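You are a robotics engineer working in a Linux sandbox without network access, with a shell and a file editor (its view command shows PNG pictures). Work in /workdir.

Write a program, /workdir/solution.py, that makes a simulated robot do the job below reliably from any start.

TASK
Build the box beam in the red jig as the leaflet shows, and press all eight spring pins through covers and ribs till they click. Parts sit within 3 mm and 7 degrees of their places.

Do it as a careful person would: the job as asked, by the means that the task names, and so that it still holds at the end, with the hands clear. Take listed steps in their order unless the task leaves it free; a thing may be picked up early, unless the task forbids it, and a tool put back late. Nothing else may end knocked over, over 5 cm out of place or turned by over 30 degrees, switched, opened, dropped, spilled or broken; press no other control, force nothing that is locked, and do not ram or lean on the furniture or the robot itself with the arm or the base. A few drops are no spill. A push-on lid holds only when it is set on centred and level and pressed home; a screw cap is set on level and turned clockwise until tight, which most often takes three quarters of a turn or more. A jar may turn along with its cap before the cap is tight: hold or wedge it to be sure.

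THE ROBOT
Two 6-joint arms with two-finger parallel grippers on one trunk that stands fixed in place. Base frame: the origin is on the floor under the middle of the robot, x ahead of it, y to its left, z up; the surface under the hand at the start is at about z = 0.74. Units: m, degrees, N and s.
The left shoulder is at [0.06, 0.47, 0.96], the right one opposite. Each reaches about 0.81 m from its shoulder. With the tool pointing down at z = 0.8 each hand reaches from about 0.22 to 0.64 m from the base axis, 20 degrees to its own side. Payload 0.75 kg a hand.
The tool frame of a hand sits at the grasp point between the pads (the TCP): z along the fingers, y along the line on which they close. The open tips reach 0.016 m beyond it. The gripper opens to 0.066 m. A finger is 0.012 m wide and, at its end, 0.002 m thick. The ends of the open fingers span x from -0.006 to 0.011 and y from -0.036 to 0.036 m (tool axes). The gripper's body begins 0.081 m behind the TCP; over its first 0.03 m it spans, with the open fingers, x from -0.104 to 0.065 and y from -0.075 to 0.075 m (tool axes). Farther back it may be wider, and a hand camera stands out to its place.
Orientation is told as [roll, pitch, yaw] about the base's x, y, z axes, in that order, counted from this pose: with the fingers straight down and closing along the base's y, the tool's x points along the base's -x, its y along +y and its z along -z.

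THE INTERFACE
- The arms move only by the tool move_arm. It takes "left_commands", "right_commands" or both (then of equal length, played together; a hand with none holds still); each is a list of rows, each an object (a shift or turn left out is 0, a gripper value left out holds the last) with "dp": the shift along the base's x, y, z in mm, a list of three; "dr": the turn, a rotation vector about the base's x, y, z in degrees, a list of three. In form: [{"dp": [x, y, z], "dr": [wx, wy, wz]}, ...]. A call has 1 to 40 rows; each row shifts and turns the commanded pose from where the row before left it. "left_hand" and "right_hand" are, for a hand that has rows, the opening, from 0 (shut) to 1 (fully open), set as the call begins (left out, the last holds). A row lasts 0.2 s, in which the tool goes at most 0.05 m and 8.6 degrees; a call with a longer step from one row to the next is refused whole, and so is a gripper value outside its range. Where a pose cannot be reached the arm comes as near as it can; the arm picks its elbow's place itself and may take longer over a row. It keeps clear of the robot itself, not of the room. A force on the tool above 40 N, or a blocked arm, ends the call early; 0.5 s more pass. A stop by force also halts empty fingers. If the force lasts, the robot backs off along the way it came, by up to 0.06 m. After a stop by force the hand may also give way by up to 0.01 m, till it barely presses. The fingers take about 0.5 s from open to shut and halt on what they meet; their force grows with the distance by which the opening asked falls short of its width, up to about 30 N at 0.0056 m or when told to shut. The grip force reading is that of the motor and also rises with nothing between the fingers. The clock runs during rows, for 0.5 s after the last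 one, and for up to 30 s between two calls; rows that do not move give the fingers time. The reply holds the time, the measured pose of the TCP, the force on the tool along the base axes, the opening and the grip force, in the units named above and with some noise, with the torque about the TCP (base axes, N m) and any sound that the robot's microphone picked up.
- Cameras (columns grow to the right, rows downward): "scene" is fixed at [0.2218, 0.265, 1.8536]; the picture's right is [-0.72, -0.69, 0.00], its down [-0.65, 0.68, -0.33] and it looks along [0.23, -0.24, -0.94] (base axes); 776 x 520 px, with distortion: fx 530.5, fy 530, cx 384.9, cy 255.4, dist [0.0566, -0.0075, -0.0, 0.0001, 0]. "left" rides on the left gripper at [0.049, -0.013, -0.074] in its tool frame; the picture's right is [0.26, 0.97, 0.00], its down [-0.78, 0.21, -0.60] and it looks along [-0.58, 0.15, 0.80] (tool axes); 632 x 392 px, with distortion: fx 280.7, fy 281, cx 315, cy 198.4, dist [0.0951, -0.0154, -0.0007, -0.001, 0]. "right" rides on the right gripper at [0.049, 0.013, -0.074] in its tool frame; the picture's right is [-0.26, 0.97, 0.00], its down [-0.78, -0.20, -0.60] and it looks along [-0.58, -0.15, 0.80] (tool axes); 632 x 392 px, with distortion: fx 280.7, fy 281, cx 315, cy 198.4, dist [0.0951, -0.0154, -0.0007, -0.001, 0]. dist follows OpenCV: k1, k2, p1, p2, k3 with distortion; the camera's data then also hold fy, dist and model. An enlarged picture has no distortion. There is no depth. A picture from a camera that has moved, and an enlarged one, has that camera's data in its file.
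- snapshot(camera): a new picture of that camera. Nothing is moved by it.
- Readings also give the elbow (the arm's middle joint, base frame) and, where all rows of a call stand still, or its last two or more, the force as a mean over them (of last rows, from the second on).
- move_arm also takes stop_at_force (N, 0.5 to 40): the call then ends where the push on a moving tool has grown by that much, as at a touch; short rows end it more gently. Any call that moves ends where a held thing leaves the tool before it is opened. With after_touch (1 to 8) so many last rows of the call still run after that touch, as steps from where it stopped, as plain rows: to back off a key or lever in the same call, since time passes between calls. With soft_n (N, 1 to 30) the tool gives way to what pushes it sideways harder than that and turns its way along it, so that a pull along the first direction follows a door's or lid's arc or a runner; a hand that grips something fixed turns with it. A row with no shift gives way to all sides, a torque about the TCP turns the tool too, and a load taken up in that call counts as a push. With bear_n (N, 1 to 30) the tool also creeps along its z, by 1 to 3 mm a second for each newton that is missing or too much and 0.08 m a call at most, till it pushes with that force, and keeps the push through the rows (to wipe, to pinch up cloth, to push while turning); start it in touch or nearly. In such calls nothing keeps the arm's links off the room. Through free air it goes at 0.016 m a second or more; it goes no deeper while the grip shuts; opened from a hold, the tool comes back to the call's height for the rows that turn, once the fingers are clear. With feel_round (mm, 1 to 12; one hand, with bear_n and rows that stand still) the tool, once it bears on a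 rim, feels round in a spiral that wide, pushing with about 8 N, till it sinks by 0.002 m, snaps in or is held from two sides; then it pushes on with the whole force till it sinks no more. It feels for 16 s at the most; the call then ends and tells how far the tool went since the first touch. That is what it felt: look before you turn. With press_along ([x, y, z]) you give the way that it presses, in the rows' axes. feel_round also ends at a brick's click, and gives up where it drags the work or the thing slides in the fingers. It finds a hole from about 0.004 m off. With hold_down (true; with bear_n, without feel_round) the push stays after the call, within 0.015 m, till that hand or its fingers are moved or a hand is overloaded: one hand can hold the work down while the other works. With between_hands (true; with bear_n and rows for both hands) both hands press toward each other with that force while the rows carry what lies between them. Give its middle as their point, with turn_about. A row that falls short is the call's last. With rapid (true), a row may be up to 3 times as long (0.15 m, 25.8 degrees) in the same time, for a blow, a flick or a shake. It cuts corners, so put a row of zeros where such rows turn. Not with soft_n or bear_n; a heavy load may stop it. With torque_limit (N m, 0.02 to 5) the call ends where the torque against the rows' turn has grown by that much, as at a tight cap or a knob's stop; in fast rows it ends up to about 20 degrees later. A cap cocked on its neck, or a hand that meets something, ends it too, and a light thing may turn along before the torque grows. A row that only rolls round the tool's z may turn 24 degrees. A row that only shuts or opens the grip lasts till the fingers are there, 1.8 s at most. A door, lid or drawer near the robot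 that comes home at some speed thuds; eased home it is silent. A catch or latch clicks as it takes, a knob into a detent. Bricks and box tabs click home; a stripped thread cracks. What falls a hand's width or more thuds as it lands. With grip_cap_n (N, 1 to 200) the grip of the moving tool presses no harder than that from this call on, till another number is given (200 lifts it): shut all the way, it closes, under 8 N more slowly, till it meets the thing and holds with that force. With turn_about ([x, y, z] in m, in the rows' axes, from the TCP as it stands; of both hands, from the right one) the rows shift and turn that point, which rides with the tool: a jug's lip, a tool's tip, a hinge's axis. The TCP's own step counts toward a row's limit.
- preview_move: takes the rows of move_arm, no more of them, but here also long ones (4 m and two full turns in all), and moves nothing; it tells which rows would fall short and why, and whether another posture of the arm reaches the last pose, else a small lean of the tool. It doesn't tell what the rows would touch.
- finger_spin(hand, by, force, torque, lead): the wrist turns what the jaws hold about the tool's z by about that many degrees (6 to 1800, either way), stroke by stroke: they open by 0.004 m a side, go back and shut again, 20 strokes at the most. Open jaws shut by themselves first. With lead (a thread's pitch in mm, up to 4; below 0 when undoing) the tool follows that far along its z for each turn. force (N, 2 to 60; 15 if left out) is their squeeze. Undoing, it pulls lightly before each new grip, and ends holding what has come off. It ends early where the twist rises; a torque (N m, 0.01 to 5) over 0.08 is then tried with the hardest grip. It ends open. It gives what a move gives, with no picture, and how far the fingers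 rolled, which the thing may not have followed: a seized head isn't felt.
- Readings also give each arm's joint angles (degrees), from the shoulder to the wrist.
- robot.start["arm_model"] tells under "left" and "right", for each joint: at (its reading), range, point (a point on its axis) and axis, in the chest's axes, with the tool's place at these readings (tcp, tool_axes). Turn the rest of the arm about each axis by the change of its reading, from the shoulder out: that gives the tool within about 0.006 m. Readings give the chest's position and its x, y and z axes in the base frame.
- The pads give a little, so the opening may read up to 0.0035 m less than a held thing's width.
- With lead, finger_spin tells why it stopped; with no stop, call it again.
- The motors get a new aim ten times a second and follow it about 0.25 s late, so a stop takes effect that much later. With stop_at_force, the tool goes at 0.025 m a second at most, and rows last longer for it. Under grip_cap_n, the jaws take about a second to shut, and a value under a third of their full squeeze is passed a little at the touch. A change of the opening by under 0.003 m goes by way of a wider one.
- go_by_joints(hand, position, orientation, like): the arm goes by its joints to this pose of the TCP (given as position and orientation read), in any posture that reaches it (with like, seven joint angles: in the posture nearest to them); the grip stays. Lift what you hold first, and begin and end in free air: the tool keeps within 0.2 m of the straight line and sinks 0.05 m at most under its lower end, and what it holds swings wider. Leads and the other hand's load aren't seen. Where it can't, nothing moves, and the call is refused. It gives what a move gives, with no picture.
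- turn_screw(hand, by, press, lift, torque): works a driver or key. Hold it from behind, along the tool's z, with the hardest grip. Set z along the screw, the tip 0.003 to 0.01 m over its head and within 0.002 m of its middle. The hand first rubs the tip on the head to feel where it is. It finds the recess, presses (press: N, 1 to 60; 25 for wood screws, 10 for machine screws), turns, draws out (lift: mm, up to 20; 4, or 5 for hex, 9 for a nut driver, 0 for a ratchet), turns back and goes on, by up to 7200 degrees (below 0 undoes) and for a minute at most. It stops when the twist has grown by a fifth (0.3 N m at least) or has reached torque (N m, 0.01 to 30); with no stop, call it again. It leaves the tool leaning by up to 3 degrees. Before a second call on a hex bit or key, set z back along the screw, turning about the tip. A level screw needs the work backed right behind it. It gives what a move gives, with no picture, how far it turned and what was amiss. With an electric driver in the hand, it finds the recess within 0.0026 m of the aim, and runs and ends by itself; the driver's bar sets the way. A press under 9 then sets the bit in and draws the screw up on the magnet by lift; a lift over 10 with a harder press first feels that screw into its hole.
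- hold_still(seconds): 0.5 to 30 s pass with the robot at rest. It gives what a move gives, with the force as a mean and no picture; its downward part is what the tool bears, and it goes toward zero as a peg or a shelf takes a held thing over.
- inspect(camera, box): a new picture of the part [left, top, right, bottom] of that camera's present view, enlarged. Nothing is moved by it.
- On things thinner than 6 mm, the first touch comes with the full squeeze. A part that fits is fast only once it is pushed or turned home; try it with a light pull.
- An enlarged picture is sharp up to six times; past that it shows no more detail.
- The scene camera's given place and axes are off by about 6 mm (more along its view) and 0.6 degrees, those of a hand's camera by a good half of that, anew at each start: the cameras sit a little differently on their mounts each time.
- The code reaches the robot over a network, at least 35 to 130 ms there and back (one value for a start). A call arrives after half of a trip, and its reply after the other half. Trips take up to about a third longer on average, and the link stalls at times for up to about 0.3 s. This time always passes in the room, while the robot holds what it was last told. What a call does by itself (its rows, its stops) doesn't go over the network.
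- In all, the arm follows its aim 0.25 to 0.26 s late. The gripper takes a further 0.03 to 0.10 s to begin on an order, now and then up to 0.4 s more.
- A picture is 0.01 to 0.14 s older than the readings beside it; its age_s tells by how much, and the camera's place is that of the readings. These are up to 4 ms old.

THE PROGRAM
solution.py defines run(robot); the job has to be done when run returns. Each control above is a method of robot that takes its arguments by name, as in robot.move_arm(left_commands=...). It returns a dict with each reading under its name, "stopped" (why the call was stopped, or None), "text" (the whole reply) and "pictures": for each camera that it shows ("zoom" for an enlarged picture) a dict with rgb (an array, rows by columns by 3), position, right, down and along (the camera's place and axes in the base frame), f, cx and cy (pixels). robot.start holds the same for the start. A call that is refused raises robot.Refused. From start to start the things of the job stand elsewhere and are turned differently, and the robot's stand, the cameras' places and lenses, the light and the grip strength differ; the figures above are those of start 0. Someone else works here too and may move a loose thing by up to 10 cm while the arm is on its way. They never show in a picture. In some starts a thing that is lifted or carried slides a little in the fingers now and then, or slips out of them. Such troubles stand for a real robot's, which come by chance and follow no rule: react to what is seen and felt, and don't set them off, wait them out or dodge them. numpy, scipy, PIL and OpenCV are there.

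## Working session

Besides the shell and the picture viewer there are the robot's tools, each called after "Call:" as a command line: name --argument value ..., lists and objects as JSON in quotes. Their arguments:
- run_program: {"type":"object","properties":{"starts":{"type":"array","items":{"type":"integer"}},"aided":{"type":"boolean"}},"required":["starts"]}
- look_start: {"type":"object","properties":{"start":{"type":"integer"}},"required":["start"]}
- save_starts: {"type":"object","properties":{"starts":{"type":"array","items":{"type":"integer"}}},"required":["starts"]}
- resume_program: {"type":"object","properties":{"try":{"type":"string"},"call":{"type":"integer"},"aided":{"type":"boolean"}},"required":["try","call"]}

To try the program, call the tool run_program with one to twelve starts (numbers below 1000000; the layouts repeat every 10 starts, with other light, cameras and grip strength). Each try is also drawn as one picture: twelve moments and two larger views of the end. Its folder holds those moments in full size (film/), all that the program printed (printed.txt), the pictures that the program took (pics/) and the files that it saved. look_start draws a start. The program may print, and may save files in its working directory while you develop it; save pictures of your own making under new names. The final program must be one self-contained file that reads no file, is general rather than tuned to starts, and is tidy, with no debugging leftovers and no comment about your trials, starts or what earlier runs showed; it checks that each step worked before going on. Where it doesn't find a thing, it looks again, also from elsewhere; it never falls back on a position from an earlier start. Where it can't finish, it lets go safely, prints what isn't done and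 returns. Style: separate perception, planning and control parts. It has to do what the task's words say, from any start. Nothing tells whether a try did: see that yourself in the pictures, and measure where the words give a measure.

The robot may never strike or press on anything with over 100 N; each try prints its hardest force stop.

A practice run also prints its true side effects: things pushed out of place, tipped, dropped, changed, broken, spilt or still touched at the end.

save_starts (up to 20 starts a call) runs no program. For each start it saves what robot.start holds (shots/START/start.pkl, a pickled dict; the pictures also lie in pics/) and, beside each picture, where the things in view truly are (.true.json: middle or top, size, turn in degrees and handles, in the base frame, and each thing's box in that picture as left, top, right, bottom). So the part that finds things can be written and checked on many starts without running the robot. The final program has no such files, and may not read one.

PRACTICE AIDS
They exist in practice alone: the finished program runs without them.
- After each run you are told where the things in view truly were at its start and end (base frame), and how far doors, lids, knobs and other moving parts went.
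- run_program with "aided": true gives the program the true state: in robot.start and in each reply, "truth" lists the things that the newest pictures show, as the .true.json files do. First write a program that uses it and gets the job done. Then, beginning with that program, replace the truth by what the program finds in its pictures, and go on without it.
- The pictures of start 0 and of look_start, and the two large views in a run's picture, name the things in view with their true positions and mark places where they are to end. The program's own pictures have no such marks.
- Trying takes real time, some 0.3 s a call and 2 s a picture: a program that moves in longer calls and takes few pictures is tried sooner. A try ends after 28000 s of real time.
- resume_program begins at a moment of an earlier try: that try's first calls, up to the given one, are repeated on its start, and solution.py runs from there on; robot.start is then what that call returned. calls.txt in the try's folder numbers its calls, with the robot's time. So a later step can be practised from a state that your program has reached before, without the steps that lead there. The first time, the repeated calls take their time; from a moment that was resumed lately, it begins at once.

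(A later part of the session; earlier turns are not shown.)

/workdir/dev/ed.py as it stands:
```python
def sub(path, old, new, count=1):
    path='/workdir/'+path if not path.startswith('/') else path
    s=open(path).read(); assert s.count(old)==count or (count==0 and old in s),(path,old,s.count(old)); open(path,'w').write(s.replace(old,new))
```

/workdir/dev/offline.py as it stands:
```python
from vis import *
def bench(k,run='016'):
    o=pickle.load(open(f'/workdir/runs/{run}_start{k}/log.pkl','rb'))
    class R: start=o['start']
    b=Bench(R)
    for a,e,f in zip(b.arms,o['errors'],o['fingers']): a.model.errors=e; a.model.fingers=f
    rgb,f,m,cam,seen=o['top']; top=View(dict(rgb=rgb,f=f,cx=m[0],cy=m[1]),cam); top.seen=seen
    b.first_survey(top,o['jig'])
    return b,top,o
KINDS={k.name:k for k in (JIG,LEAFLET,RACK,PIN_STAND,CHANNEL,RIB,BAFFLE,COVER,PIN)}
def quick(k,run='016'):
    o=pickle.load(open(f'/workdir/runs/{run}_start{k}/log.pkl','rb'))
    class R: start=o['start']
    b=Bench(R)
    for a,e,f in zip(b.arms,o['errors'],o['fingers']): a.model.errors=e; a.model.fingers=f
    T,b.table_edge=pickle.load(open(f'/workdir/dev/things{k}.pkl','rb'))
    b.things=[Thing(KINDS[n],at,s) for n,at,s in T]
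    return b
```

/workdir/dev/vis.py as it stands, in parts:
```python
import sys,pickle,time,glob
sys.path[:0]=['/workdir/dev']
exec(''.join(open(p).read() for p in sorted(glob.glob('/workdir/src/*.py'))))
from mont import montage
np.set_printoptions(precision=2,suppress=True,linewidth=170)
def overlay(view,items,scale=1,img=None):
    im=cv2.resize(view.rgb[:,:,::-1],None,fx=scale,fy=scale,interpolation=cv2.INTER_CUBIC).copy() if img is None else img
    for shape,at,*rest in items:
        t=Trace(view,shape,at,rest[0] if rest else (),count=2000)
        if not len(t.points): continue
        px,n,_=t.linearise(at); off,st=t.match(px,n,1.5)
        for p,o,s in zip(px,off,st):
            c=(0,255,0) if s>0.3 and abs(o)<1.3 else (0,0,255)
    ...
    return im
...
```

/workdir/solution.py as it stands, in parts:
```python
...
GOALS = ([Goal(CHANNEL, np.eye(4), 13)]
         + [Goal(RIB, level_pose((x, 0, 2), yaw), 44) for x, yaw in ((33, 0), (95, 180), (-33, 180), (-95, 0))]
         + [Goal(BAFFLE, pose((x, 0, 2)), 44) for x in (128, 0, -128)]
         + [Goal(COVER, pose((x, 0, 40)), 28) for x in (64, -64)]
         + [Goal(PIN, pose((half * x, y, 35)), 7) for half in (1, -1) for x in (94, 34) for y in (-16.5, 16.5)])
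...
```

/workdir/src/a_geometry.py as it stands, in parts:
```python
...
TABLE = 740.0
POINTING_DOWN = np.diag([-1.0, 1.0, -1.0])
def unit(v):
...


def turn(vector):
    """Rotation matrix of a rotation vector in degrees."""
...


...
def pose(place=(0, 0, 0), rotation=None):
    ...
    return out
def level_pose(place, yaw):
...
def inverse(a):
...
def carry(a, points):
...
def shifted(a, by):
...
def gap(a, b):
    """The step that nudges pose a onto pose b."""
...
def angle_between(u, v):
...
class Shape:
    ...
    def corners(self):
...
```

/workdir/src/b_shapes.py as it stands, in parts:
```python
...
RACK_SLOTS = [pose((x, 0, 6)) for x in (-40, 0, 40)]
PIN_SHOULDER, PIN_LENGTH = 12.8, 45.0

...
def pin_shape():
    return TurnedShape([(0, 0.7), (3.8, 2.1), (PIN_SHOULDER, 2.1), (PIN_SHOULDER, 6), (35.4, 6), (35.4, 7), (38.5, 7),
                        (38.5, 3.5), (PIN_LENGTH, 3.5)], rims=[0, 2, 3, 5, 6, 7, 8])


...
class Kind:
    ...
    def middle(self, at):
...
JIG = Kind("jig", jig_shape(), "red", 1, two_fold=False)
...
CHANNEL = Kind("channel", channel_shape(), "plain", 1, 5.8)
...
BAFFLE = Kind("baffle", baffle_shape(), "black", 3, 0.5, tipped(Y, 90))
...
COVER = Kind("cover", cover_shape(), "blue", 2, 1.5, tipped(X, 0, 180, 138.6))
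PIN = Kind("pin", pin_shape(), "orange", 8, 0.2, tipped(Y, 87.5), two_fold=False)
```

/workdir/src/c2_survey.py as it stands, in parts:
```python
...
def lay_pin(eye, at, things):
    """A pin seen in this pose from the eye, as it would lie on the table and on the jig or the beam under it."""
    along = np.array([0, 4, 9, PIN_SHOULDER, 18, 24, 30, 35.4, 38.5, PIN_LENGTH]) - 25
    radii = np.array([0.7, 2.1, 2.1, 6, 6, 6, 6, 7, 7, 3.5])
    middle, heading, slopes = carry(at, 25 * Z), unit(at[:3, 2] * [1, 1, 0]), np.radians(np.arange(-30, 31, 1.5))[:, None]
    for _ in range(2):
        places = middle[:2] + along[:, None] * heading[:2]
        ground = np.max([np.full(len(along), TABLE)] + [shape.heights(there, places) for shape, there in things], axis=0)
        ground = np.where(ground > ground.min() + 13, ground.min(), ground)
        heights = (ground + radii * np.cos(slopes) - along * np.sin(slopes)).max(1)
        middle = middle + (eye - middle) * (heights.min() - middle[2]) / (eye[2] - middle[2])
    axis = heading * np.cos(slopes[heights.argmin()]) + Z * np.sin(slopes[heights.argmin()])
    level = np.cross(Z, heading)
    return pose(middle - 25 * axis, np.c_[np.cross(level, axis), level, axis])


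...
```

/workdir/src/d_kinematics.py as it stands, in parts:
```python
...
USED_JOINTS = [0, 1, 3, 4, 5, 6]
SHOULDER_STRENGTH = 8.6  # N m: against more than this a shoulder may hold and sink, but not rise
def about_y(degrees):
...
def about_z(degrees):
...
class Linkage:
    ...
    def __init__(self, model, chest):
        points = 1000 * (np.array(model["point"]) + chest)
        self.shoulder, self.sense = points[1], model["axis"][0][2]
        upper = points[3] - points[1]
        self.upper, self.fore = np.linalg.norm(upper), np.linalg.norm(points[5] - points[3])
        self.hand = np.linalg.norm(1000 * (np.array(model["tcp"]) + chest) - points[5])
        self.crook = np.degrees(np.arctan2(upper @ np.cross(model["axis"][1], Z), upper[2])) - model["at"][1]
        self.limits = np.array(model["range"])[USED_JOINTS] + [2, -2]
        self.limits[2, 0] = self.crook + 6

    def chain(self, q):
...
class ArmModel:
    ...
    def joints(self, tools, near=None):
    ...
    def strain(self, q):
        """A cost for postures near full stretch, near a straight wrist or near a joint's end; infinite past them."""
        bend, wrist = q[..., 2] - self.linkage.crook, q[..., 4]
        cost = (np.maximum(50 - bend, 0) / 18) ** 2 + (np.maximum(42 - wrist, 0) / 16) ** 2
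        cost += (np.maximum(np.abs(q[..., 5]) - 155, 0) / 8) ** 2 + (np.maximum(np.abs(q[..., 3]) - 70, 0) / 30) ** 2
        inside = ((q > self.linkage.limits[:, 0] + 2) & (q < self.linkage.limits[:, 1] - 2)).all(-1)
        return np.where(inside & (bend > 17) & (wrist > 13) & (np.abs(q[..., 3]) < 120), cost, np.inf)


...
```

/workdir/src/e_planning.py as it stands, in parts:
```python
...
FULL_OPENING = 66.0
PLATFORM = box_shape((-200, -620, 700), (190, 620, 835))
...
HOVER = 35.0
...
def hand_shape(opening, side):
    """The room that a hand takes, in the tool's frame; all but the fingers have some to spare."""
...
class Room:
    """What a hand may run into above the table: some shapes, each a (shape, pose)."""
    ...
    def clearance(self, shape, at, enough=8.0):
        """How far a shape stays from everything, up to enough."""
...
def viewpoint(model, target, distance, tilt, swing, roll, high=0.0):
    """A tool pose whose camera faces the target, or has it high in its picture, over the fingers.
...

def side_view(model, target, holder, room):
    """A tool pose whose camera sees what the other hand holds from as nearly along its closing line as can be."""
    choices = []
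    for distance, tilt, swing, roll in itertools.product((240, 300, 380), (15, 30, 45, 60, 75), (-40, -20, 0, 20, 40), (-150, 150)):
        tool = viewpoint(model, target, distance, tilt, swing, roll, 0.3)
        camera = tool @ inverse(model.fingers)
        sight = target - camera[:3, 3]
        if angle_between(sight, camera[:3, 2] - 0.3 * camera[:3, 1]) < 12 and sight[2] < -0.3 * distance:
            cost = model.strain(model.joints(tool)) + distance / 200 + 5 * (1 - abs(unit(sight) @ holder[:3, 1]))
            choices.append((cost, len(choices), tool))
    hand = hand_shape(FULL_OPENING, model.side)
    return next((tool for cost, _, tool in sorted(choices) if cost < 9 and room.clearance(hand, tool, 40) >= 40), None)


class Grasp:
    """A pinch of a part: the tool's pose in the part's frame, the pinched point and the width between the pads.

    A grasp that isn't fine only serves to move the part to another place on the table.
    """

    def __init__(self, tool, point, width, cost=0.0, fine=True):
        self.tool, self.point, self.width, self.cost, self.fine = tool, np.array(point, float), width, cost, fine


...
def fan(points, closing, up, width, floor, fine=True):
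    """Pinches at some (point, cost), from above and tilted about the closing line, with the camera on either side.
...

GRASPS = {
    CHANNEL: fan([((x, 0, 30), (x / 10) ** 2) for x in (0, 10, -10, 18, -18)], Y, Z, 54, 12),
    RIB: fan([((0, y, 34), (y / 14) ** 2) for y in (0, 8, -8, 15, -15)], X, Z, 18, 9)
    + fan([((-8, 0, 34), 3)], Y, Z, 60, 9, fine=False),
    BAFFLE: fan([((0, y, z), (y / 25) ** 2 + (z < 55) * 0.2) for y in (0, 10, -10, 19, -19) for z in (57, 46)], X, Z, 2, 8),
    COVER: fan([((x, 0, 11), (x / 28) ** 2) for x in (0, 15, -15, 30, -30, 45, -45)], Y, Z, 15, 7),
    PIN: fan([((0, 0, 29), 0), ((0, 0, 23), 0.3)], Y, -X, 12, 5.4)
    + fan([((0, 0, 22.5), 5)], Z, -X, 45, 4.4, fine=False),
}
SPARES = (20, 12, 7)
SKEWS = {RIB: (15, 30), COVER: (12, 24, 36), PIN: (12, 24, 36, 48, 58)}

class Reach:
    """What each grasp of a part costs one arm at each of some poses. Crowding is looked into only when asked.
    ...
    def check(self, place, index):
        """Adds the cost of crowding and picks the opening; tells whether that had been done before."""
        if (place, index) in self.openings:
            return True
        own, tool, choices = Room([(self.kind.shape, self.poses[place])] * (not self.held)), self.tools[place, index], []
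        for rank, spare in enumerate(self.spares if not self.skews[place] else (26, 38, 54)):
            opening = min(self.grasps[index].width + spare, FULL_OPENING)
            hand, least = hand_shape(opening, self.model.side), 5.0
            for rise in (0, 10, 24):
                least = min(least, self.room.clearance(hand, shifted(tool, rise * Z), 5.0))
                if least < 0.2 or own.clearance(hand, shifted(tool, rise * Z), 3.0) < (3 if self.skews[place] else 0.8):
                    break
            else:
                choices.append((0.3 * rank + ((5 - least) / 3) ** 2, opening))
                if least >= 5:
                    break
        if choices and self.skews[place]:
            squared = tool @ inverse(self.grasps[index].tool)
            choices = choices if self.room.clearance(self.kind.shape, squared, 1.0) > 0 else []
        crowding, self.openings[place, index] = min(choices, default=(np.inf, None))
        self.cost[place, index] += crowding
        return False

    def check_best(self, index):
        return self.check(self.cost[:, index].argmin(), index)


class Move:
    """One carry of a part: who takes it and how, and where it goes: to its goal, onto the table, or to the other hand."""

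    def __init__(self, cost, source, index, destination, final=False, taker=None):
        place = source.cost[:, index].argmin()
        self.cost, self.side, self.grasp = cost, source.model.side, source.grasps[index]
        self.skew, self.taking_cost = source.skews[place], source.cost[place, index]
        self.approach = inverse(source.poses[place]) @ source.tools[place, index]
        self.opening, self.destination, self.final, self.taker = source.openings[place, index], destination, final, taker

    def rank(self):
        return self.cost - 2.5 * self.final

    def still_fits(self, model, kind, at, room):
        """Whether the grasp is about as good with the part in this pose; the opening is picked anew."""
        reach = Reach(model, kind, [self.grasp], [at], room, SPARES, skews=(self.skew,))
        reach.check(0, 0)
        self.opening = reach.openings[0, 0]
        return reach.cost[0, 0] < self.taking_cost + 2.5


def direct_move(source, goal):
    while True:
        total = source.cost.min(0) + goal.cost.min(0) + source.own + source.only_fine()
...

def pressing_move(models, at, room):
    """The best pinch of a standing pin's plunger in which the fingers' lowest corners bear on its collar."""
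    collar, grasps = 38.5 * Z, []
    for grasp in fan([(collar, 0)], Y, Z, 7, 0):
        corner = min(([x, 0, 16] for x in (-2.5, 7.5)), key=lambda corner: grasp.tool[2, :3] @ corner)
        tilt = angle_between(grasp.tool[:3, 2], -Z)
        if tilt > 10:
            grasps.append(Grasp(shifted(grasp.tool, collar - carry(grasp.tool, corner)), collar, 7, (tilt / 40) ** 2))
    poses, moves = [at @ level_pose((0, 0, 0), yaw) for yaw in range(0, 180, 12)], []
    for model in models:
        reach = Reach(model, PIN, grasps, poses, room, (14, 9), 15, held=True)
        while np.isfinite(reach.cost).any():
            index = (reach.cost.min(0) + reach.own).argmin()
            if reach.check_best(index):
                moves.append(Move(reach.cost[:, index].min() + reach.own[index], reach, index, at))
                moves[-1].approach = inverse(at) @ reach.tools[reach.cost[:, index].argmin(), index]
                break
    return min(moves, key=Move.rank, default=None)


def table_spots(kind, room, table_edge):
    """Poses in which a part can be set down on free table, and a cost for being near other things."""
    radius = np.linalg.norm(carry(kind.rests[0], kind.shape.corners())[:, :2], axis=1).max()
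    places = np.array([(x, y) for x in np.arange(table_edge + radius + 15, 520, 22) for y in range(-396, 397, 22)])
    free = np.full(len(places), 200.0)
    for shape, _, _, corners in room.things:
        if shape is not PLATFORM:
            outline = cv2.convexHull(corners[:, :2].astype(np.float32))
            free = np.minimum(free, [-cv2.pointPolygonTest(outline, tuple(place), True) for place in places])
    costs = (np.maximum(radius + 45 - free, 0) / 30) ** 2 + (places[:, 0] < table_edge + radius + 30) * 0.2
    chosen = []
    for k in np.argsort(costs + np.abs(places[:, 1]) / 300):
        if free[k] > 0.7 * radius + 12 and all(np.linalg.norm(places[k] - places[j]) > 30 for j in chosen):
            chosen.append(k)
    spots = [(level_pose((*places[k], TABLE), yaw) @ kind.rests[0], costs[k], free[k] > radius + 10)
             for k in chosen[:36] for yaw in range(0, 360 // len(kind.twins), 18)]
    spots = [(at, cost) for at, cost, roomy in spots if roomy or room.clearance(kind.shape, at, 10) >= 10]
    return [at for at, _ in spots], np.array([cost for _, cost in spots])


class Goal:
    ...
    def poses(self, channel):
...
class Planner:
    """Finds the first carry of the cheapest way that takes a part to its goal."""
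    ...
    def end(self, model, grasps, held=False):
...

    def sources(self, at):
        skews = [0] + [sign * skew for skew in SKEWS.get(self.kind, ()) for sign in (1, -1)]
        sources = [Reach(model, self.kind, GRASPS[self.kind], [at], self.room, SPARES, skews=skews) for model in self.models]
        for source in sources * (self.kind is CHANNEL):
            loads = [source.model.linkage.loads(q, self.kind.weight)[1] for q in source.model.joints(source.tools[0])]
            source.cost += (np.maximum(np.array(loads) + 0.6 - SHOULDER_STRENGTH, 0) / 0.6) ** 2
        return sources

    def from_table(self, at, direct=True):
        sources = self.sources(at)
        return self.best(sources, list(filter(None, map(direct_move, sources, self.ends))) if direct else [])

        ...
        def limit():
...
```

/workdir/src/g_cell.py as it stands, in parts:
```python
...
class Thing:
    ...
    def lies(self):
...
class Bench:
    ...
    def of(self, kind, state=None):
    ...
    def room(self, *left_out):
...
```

View /tmp/m.png

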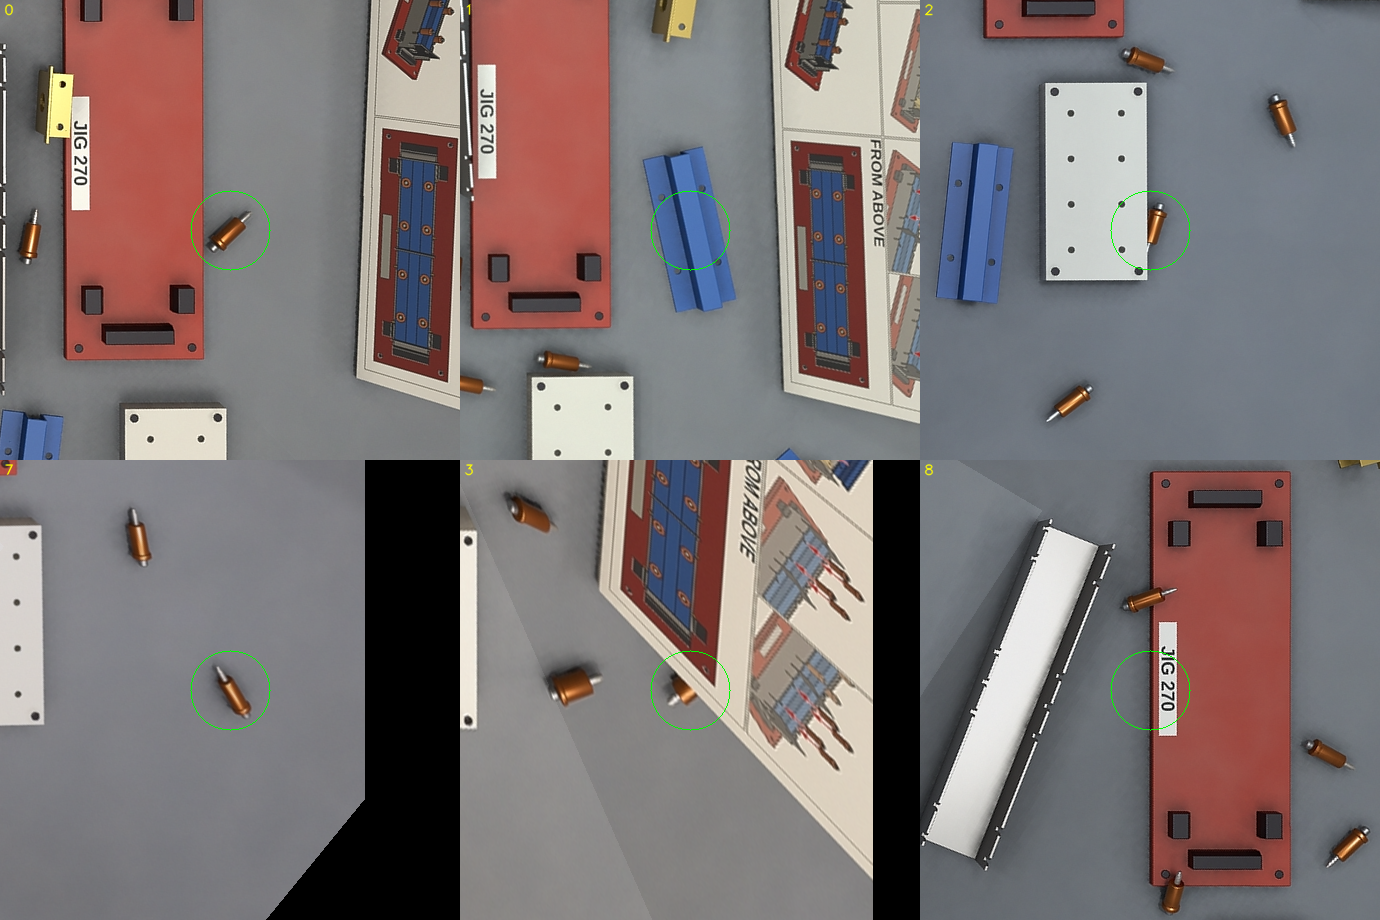

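```bash
cd /workdir; cat > /tmp/r.py <<'E'
import sys; sys.path.insert(0,'/workdir/dev')
from offline import *
for k,kind,(x,y) in ((0,PIN,(636,48)),(1,COVER,(627,-81)),(2,PIN,(583,-354)),(7,PIN,(789,-427))):
    b=quick(k); C=b.of(JIG)[0].at@pose((0,0,10)); models=[a.model for a in b.arms]
    th=min(b.of(kind,'loose'),key=lambda t:np.linalg.norm(kind.middle(t.at)[:2]-(x,y)))
    b.things=[t for t in b.things if t is th or t.state=='fixed']
    g=next(g for g in GOALS if g.kind is kind)
    P=Planner(models,g,C,b.room(th),b.table_edge)
    print(k,kind.name,kind.middle(th.at),th.at[:3,2],th.at[:3,0])
    for s in P.sources(th.at):
        order=np.dstack(np.unravel_index(np.argsort(s.cost,axis=None),s.cost.shape))[0]
        n=np.isfinite(s.cost).sum(); ok=0
        for j,(p,i) in enumerate(order[:n]):
            c=s.cost[p,i]; s.check(p,i); t=s.tools[p,i]
            if j<3 or np.isfinite(s.cost[p,i]) and ok<3:
                ok+=np.isfinite(s.cost[p,i])
                own=Room([(kind.shape,s.poses[p])])
                print('  ',s.model.side,'skew',s.skews[p],'w',s.grasps[i].width,'t%.0f'%angle_between(t[:3,2],-Z),'c %.1f -> %.1f'%(c,s.cost[p,i]),
                  [(o,round(s.room.clearance(hand_shape(o,s.model.side),t,5),1),round(own.clearance(hand_shape(o,s.model.side),t,5),1)) for o in (20,32,38,50,66)])
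        print('  ',s.model.side,n,'reachable',np.isfinite(s.cost).sum(),'free')
    m=P.from_table(th.at); print('   move',m and m.cost)
E
python3 /tmp/r.py
```

```text
0 pin [635.85  48.11 746.5 ] [-0.72 -0.69  0.05] [-0.04 -0.03 -1.  ]
   left skew 0 w 45 t47 c 1.6 -> inf [(20, 0.9, -1.9), (32, -1.1, -1.4), (38, -1.2, -1.3), (50, 0.4, 2.4), (66, -3.6, 5)]
   left skew 0 w 45 t52 c 2.5 -> inf [(20, -4.0, -1.8), (32, -4.0, -1.3), (38, -4.0, -1.2), (50, -4.0, 2.4), (66, -4.0, 5)]
   left skew 12 w 45 t42 c 2.7 -> inf [(20, 1.9, -2.3), (32, 0.9, -1.7), (38, 0.1, -2.2), (50, -1.7, 2.4), (66, -0.3, 5)]
   left 7 reachable 0 free
   right 0 reachable 0 free
   move None
1 cover [627.19 -80.75 748.54] [-0. -0.  1.] [-0.21  0.98  0.  ]
   left 0 reachable 0 free
   right skew -36 w 15 t52 c 3.8 -> inf [(20, -6.9, -3.6), (32, -6.9, 0.3), (38, -6.9, 2.0), (50, -6.9, 2.0), (66, -6.9, 2.1)]
   right skew -36 w 15 t47 c 3.8 -> inf [(20, -0.2, -3.5), (32, -0.2, 0.3), (38, -0.2, 2.0), (50, -0.2, 2.0), (66, -0.2, 2.4)]
   right skew -36 w 15 t42 c 3.8 -> inf [(20, -8.4, -3.5), (32, -8.4, 0.2), (38, -8.4, 2.0), (50, -8.4, 1.8), (66, -8.4, 2.8)]
   right 26 reachable 0 free
   move None
2 pin [ 583.41 -353.73  746.49] [0.29 0.96 0.05] [ 0.01  0.05 -1.  ]
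   left 0 reachable 0 free
   right skew 0 w 12 t3 c 0.0 -> inf [(20, -1.3, 3.3), (32, -1.8, 5), (38, -1.8, 5), (50, -1.8, 5), (66, -1.8, 5)]
   right skew 0 w 12 t3 c 0.0 -> inf [(20, -1.3, 3.3), (32, -1.8, 5), (38, -1.8, 5), (50, -1.8, 5), (66, -1.8, 5)]
   right skew 0 w 12 t3 c 0.0 -> inf [(20, -1.5, 4.3), (32, -1.5, 5), (38, -1.5, 5), (50, -1.5, 5), (66, -1.5, 5)]
   right 513 reachable 0 free
   move None
7 pin [ 788.83 -426.61  746.39] [ 0.5  -0.87  0.06] [ 0.03 -0.05 -1.  ]
   left 0 reachable 0 free
   right 0 reachable 0 free
   move None
```

```bash
cd /workdir; cat > /tmp/r.py <<'E'
import sys; sys.path.insert(0,'/workdir/dev')
from offline import *
b=quick(7); m=b.arms[1].model; L=m.linkage
print(L.shoulder,L.upper,L.fore,L.hand,L.crook,L.limits.T,m.errors)
th=min(b.of(PIN,'loose'),key=lambda t:np.linalg.norm(PIN.middle(t.at)[:2]-(789,-427)))
R=Reach(m,PIN,GRASPS[PIN],[th.at],b.room(th),SPARES,skews=(36,48,58))
c=hand_shape(12,'right').corners()
for p in range(3):
  for i,g in enumerate(GRASPS[PIN][:34]):
    t=R.tools[p,i]
    if t[0,2]>0.55 and p>0: q=m.joints(t); print(R.skews[p],'t%.0f'%angle_between(t[:3,2],-Z),'H' if t[2,0]>0 else 'L',(q-[0,0,L.crook,0,0,0]).round(),carry(t,c)[:,2].min().round(1))
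E
python3 /tmp/r.py
```

```text
[  60.1 -470.   959.9] 305.85593013704994 300.009233191247 199.81781702340754 11.226165364902833 [[-173.   -102.     17.23 -173.   -103.   -173.  ]
 [ 173.     68.    176.    173.    124.    173.  ]] [ 0.93  0.26 -0.27 -2.14 -1.62 -4.34  1.24  0.41 -0.24  0.09 -0.02 -0.08]
48 t35 L [  5.  82.   0. -11.  55.  27.] 741.2
48 t35 H [   5.   82.    0.  -11.   55. -152.] 741.2
48 t40 L [  5.  82.   3. -14.  48.  30.] 741.2
48 t40 H [   6.   76.   15.  -17.   42. -147.] 741.2
48 t45 L [  6.  73.  23. -24.  33.  40.] 741.2
48 t45 H [   6.   72.   27.  -26.   31. -137.] 732.1
48 t50 L [  6.  70.  32. -38.  25.  55.] 741.2
48 t50 H [   6.   70.   34.  -41.   24. -121.] 718.7
48 t55 L [  7.  69.  38. -60.  20.  77.] 738.7
48 t55 H [  7.  69.  39. -65.  19. -98.] 705.5
48 t61 L [  7.  69.  42. -94.  19. 110.] 728.1
48 t61 H [  7.  69.  43. -97.  20. -66.] 690.0
58 t35 L [ 3. 82.  0. -2. 53. 12.] 741.2
58 t35 H [   3.   82.    0.   -3.   53. -167.] 741.2
58 t40 L [ 3. 76. 15. -4. 40. 14.] 741.2
58 t40 H [   3.   73.   21.   -5.   36. -164.] 741.2
58 t45 L [ 3. 71. 28. -8. 27. 18.] 741.2
58 t45 H [   3.   69.   32.  -10.   25. -160.] 732.1
58 t50 L [  3.  68.  36. -17.  17.  27.] 741.2
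58 t50 H [   4.   68.   38.  -20.   15. -149.] 718.7
58 t55 L [  4.  67.  41. -44.   9.  54.] 738.7
58 t55 H [   4.   67.   43.  -55.    8. -114.] 705.5
58 t61 L [   4.   67.   46. -129.    9.  139.] 728.1
58 t61 H [   4.   67.   47. -134.   11.  -36.] 690.0
```

```bash
cd /workdir; cat > /tmp/e.py <<'E'
import sys,re; sys.path.insert(0,'/workdir/dev')
from ed import sub
# --- limits
sub('src/d_kinematics.py','''        self.limits = np.array(model["range"])[USED_JOINTS] + [2, -2]
        self.limits[2, 0] = self.crook + 6
''','''        self.limits = np.array(model["range"])[USED_JOINTS] + np.outer([2, 0.4, 2, 2, 2, 2], [1, -1])
        self.limits[2, 0] = self.crook + 6
''')
sub('src/d_kinematics.py','''        inside = ((q > self.linkage.limits[:, 0] + 2) & (q < self.linkage.limits[:, 1] - 2)).all(-1)
''','''        room = np.minimum(q - self.linkage.limits[:, 0], self.linkage.limits[:, 1] - q)
        cost += np.maximum(4 - room[..., 1], 0) ** 2 / 6
        inside = (room > [2, 0.2, 2, 2, 2, 2]).all(-1)
''')
sub('src/b_shapes.py','PIN_SHOULDER, PIN_LENGTH = 12.8, 45.0','PIN_SHOULDER, PIN_COLLAR, PIN_LENGTH = 12.8, 38.5, 45.0')
sub('src/b_shapes.py','''(35.4, 7), (38.5, 7),
                        (38.5, 3.5), (PIN_LENGTH, 3.5)]''','''(35.4, 7),
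                        (PIN_COLLAR, 7), (PIN_COLLAR, 3.5), (PIN_LENGTH, 3.5)]''')
sub('src/c2_survey.py','35.4, 38.5, PIN_LENGTH','35.4, PIN_COLLAR, PIN_LENGTH')
s=open('src/e_planning.py').read()
a,b=s.index('def side_view('),s.index('class Grasp:')
s=s[:a]+'''def best_view(model, target, distances, room, dislike):
    """The easiest free tool pose whose camera faces the target. Dislike gives a cost for the direction of the sight."""
    choices = []
    for distance, tilt, swing, roll in itertools.product(distances, range(0, 76, 15), range(-40, 41, 20), (-150, 150, 0)):
        tool = viewpoint(model, target, distance, tilt, swing, roll, 0.3)
        camera = tool @ inverse(model.fingers)
        sight = target - camera[:3, 3]
        if angle_between(sight, camera[:3, 2] - 0.3 * camera[:3, 1]) < 12 and sight[2] < -0.3 * distance:
            cost = model.strain(model.joints(tool)) + np.linalg.norm(sight) / 200 + dislike(unit(sight))
            choices.append((cost, len(choices), tool))
    hand = hand_shape(FULL_OPENING, model.side)
    return next((tool for cost, _, tool in sorted(choices) if cost < 9 and room.clearance(hand, tool, 40) >= 40), None)


'''+s[b:]
open('src/e_planning.py','w').write(s)
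sub('src/e_planning.py','''    PIN: fan([((0, 0, 29), 0), ((0, 0, 23), 0.3)], Y, -X, 12, 5.4)
''','''    PIN: side_on(fan([((0, 0, 29), 0), ((0, 0, 32), 0.5), ((0, 0, 23), 0.3)], Y, -X, 12, 5.4))
''')
sub('src/e_planning.py','''GRASPS = {
''','''def side_on(grasps):
    """Adds a cost to those pinches in which the hand's camera would look along the part's z axis."""
    for grasp in grasps:
        grasp.cost += 1.5 * unit(carry(grasp.tool, (49, 0, -74)) - grasp.point)[2] ** 4
    return grasps


GRASPS = {
''')
sub('src/e_planning.py','COVER: (12, 24, 36),','COVER: (12, 24, 36, 46),')
sub('src/e_planning.py','< (3 if self.skews[place] else 0.8)','< (1.7 if self.skews[place] else 0.8)')
sub('src/e_planning.py','''    def check_best(self, index):
        return self.check(self.cost[:, index].argmin(), index)
''','''    def check_best(self, index):
        return self.check(self.cost[:, index].argmin(), index)

    def easiest(self, limit=np.inf):
        """The cheapest grasp that has room, and its cost; that is infinite if none stays under the limit."""
        while True:
            total = self.cost.min(0) + self.own
            index = total.argmin()
            if not total[index] < limit:
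                return index, np.inf
            if self.check_best(index):
                return index, total[index]


def takings(models, kind, at, room):
    """For each arm, the ways to take a part up from where it lies."""
    skews = [0] + [sign * skew for skew in SKEWS.get(kind, ()) for sign in (1, -1)]
    sources = [Reach(model, kind, GRASPS[kind], [at], room, SPARES, skews=skews) for model in models]
    for source in sources * (kind is CHANNEL):
        loads = [source.model.linkage.loads(q, kind.weight)[1] for q in source.model.joints(source.tools[0])]
        source.cost += (np.maximum(np.array(loads) + 0.6 - SHOULDER_STRENGTH, 0) / 0.6) ** 2
    return sources


def taking_cost(models, kind, at, room, limit=np.inf):
    return min(source.easiest(limit)[1] for source in takings(models, kind, at, room))
''')
s=open('src/e_planning.py').read()
a,b=s.index('    def sources(self, at):'),s.index('    def from_table(')
s=s[:a]+s[b:]
s=s.replace('sources = self.sources(at)','sources = takings(self.models, self.kind, at, self.room)')
a,b=s.index('def pressing_move('),s.index('def table_spots(')
s=s[:a]+'''def pressing_move(models, at, room):
    """The best pinch of a standing pin's plunger in which the fingers' lowest corners bear on its collar."""
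    collar, grasps, moves = PIN_COLLAR * Z, [], []
    for grasp in fan([(collar, 0)], Y, Z, 7, 0)[2:]:
        corner = min(([x, 0, 16] for x in (-2.5, 7.5)), key=lambda corner: grasp.tool[2, :3] @ corner)
        tool = shifted(grasp.tool, collar - carry(grasp.tool, corner))
        grasps.append(Grasp(tool, collar, 7, (angle_between(tool[:3, 2], -Z) / 40) ** 2))
    for model in models:
        reach = Reach(model, PIN, grasps, [at @ level_pose((0, 0, 0), yaw) for yaw in range(0, 180, 12)], room, (14, 9), 15, held=True)
        index, cost = reach.easiest()
        if np.isfinite(cost):
            moves.append(Move(cost, reach, index, at))
            moves[-1].approach = inverse(at) @ reach.tools[reach.cost[:, index].argmin(), index]
    return min(moves, key=Move.rank, default=None)


class Push:
    """A push with shut fingers: the tool's pose at its beginning, its way, and where the part should end."""

    def __init__(self, side, approach, way, outcome):
        self.side, self.approach, self.way, self.outcome = side, approach, way, outcome


def pushed(kind, at, contact, way):
    """Where a part slides if a fingertip that touches it at a point goes a level way."""
    inertia = (np.ptp(kind.shape.corners(), axis=0) ** 2).sum() / 16
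    contact = carry(inverse(at), contact)
    for step in [way / 6] * 6:
        middle = kind.middle(at)
        lever = (carry(at, contact) - middle) * [1, 1, 0]
        slide = (inertia * step + lever * (lever @ step)) / (inertia + lever @ lever)
        at = pose(middle + slide, turn(np.degrees(np.cross(lever, slide) / inertia))) @ shifted(at, -middle)
    return at


def pushing_tool(model, kind, at, room, contact, way):
    """A pose of the shut hand beside a point of a part, from which it can go that way; None if there is none."""
    hand, own, away = hand_shape(0, model.side), Room([(kind.shape, at)]), contact - model.linkage.shoulder
    tools = []
    for tilt, swing, roll in itertools.product((0, 20, 32, 39, 44, 49, 54), range(-45, 46, 15), (0, 90, -90, 150, -150)):
        rotation = about_z(np.degrees(np.arctan2(away[1], away[0])) + swing) @ about_y(-tilt) @ POINTING_DOWN @ about_z(roll)
        tips = hand.solids[0][:4] @ rotation.T
        tools.append(pose(contact - tips.mean(0) * [1, 1, 0] - tips[:, 2].min() * Z, rotation))
    costs = sum(model.strain(model.joints(np.array([shifted(tool, by) for tool in tools])))
                for by in (-10 * unit(way), way, HOVER * Z)) / 3
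    for tool in [tools[k] for k in np.argsort(costs)[:60] if costs[k] < 9]:
        if carry(tool, hand.corners())[:, 2].min() > TABLE and room.clearance(hand, shifted(tool, way), 2) >= 1.5:
            for start in (shifted(tool, -back * unit(way)) for back in (7, 11, 16)):
                if all(place.clearance(hand, shifted(start, rise * Z), 2) >= 1.5 for rise in (0, 10, 24) for place in (own, room)):
                    return start
    return None


def freeing_push(models, kind, at, room, table_edge, tried=0):
    """A push that leaves a part where it can be taken well. After some have been tried, others are chosen."""
    corners = carry(at, kind.shape.corners())
    outline = np.insert(cv2.convexHull(corners[:, :2].astype(np.float32))[:, 0], 2, corners[:, 2].min() + 1.5, axis=1)
    contacts, options = [], []
    for a, b in zip(outline, np.roll(outline, -1, 0)):
        for contact in np.linspace(a, b, int(np.linalg.norm(b - a) / 14) + 3)[1:-1]:
            if all(np.linalg.norm(contact - other) > 0.13 * np.ptp(outline, axis=0).max() for other, _ in contacts):
                contacts.append((contact, unit(np.cross(Z, b - a))))
    for (contact, inward), swing, length in itertools.product(contacts, (0, 28, -28), (10, 20, 35)):
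        way = length * about_z(swing) @ inward
        outcome = pushed(kind, at, contact, way)
        free = room.clearance(kind.shape, outcome, 20)
        if free > 1 and kind.middle(outcome)[0] > table_edge + 40 and angle_between(at[:3, 2] + at[:3, 0], outcome[:3, 2] + outcome[:3, 0]) < 60:
            ease = min((source.cost + source.own).min() for source in takings(models, kind, outcome, room))
            options.append((ease - free / 6 + length / 30 + abs(swing) / 40, len(options), contact, way, outcome))
    pushes = []
    for _, _, contact, way, outcome in [option for option in sorted(options) if np.isfinite(option[0])][:40]:
        for model in models:
            start = pushing_tool(model, kind, at, room, contact, way)
            if start is not None:
                push = Push(model.side, inverse(at) @ start, way + 8 * unit(way), outcome)
                pushes.append((min(taking_cost(models, kind, outcome, room, 8), 8), len(pushes), push))
                break
        if len(pushes) >= 8 + tried:
            break
    return sorted(pushes)[tried % len(pushes)][2] if pushes else None


'''+s[b:]
open('src/e_planning.py','w').write(s)
E
python3 /tmp/e.py; cat > /tmp/r.py <<'E'
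import sys; sys.path.insert(0,'/workdir/dev')
from offline import *
for k in range(10):
    b=quick(k); C=b.of(JIG)[0].at@pose((0,0,10)); models=[a.model for a in b.arms]
    fixed=[(t.kind.shape,t.at) for t in b.things if t.state=='fixed']+[(PLATFORM,np.eye(4))]
    beam=[(g.kind.shape,C@g.in_channel) for g in GOALS if g.kind in (CHANNEL,BAFFLE,COVER)]
    for th in b.things:
        if th.state!='loose' or th.kind in (CHANNEL,BAFFLE): continue
        t0=time.time(); later=taking_cost(models,th.kind,th.at,Room(fixed+beam),5)
        if later<5: continue
        later=taking_cost(models,th.kind,th.at,Room(fixed+beam)); now=taking_cost(models,th.kind,th.at,b.room(th)); bare=taking_cost(models,th.kind,th.at,Room(fixed))
        s='%d %s %s later %.1f now %.1f bare %.1f %.1fs'%(k,th.kind.name,th.kind.middle(th.at).round(),later,now,bare,time.time()-t0)
        if now>5:
            t0=time.time(); p=freeing_push(models,th.kind,th.at,b.room(th),b.table_edge)
            s+=' push None' if p is None else ' push %s t%.0f way %s move %s turn %.0f -> %.1f'%(p.side,angle_between((th.at@p.approach)[:3,2],-Z),p.way.round(),(th.kind.middle(p.outcome)-th.kind.middle(th.at)).round(),gap(th.at,p.outcome)[5],taking_cost(models,th.kind,p.outcome,b.room(th)))
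            s+=' %.1fs'%(time.time()-t0)
        print(s,flush=True)
E
python3 /tmp/r.py
```

```text
0 pin [ 639. -222.  746.] later 6.7 now 6.7 bare 6.7 0.5s push right t39 way [25. 35.  0.] move [13. 31.  0.] turn 20 -> 5.9 3.0s
0 pin [636.  48. 747.] later inf now 11.3 bare 11.3 0.2s push None 3.6s
1 cover [627. -81. 749.] later 5.7 now 4.6 bare 4.6 0.3s
1 pin [ 526. -186.  746.] later 7.9 now 7.5 bare 7.5 1.3s push None 1.8s
2 pin [ 689. -267.  746.] later 5.2 now 5.2 bare 5.2 0.2s push right t32 way [-40. -16.   0.] move [-23. -13.   0.] turn 66 -> 0.0 4.1s
2 pin [ 583. -354.  746.] later inf now inf bare inf 1.2s push None 2.7s
2 pin [603. -71. 747.] later inf now 4.5 bare 4.5 0.3s
4 pin [ 510. -411.  747.] later 5.1 now 5.1 bare 5.1 0.7s push right t44 way [-43.  -0.   0.] move [-35.   0.   0.] turn -1 -> 0.0 4.2s
5 pin [629.  81. 746.] later 9.2 now 5.5 bare 5.5 0.2s push left t44 way [-15.  40.   0.] move [ 0. 21.  0.] turn -65 -> 0.4 4.7s
5 pin [630. -65. 747.] later 9.7 now 6.5 bare 6.5 0.2s push right t39 way [ 17. -40.   0.] move [ -2. -26.   0.] turn -43 -> 0.7 4.3s
6 pin [623.  50. 746.] later inf now 8.2 bare 8.2 0.3s push left t39 way [-18.  -3.   0.] move [-5. -4.  0.] turn 17 -> 9.1 3.7s
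7 pin [ 789. -427.  746.] later 8.9 now 8.9 bare 8.9 0.1s push right t54 way [-26. -34.   0.] move [ -8. -13.   0.] turn 73 -> 3.4 4.2s
7 pin [ 715. -304.  746.] later 5.3 now 5.3 bare 5.3 0.1s push right t32 way [-42. -10.   0.] move [-26.  -3.   0.] turn -66 -> 0.1 4.0s
8 pin [643. -52. 747.] later inf now 9.1 bare 9.1 0.2s push right t44 way [  1. -28.   0.] move [  6. -13.   0.] turn 33 -> 3.6 4.1s
8 pin [ 645. -298.  746.] later 7.8 now 7.8 bare 7.8 0.6s push right t39 way [23. 16.  0.] move [8. 3. 0.] turn 43 -> 0.3 4.0s
9 pin [646. -64. 746.] later inf now 5.9 bare 5.9 0.2s push right t39 way [-18.  21.   0.] move [-3.  9.  0.] turn -42 -> 3.3 3.9s
9 pin [493. -46. 747.] later 7.9 now inf bare 7.9 1.3s push None 1.2s
```

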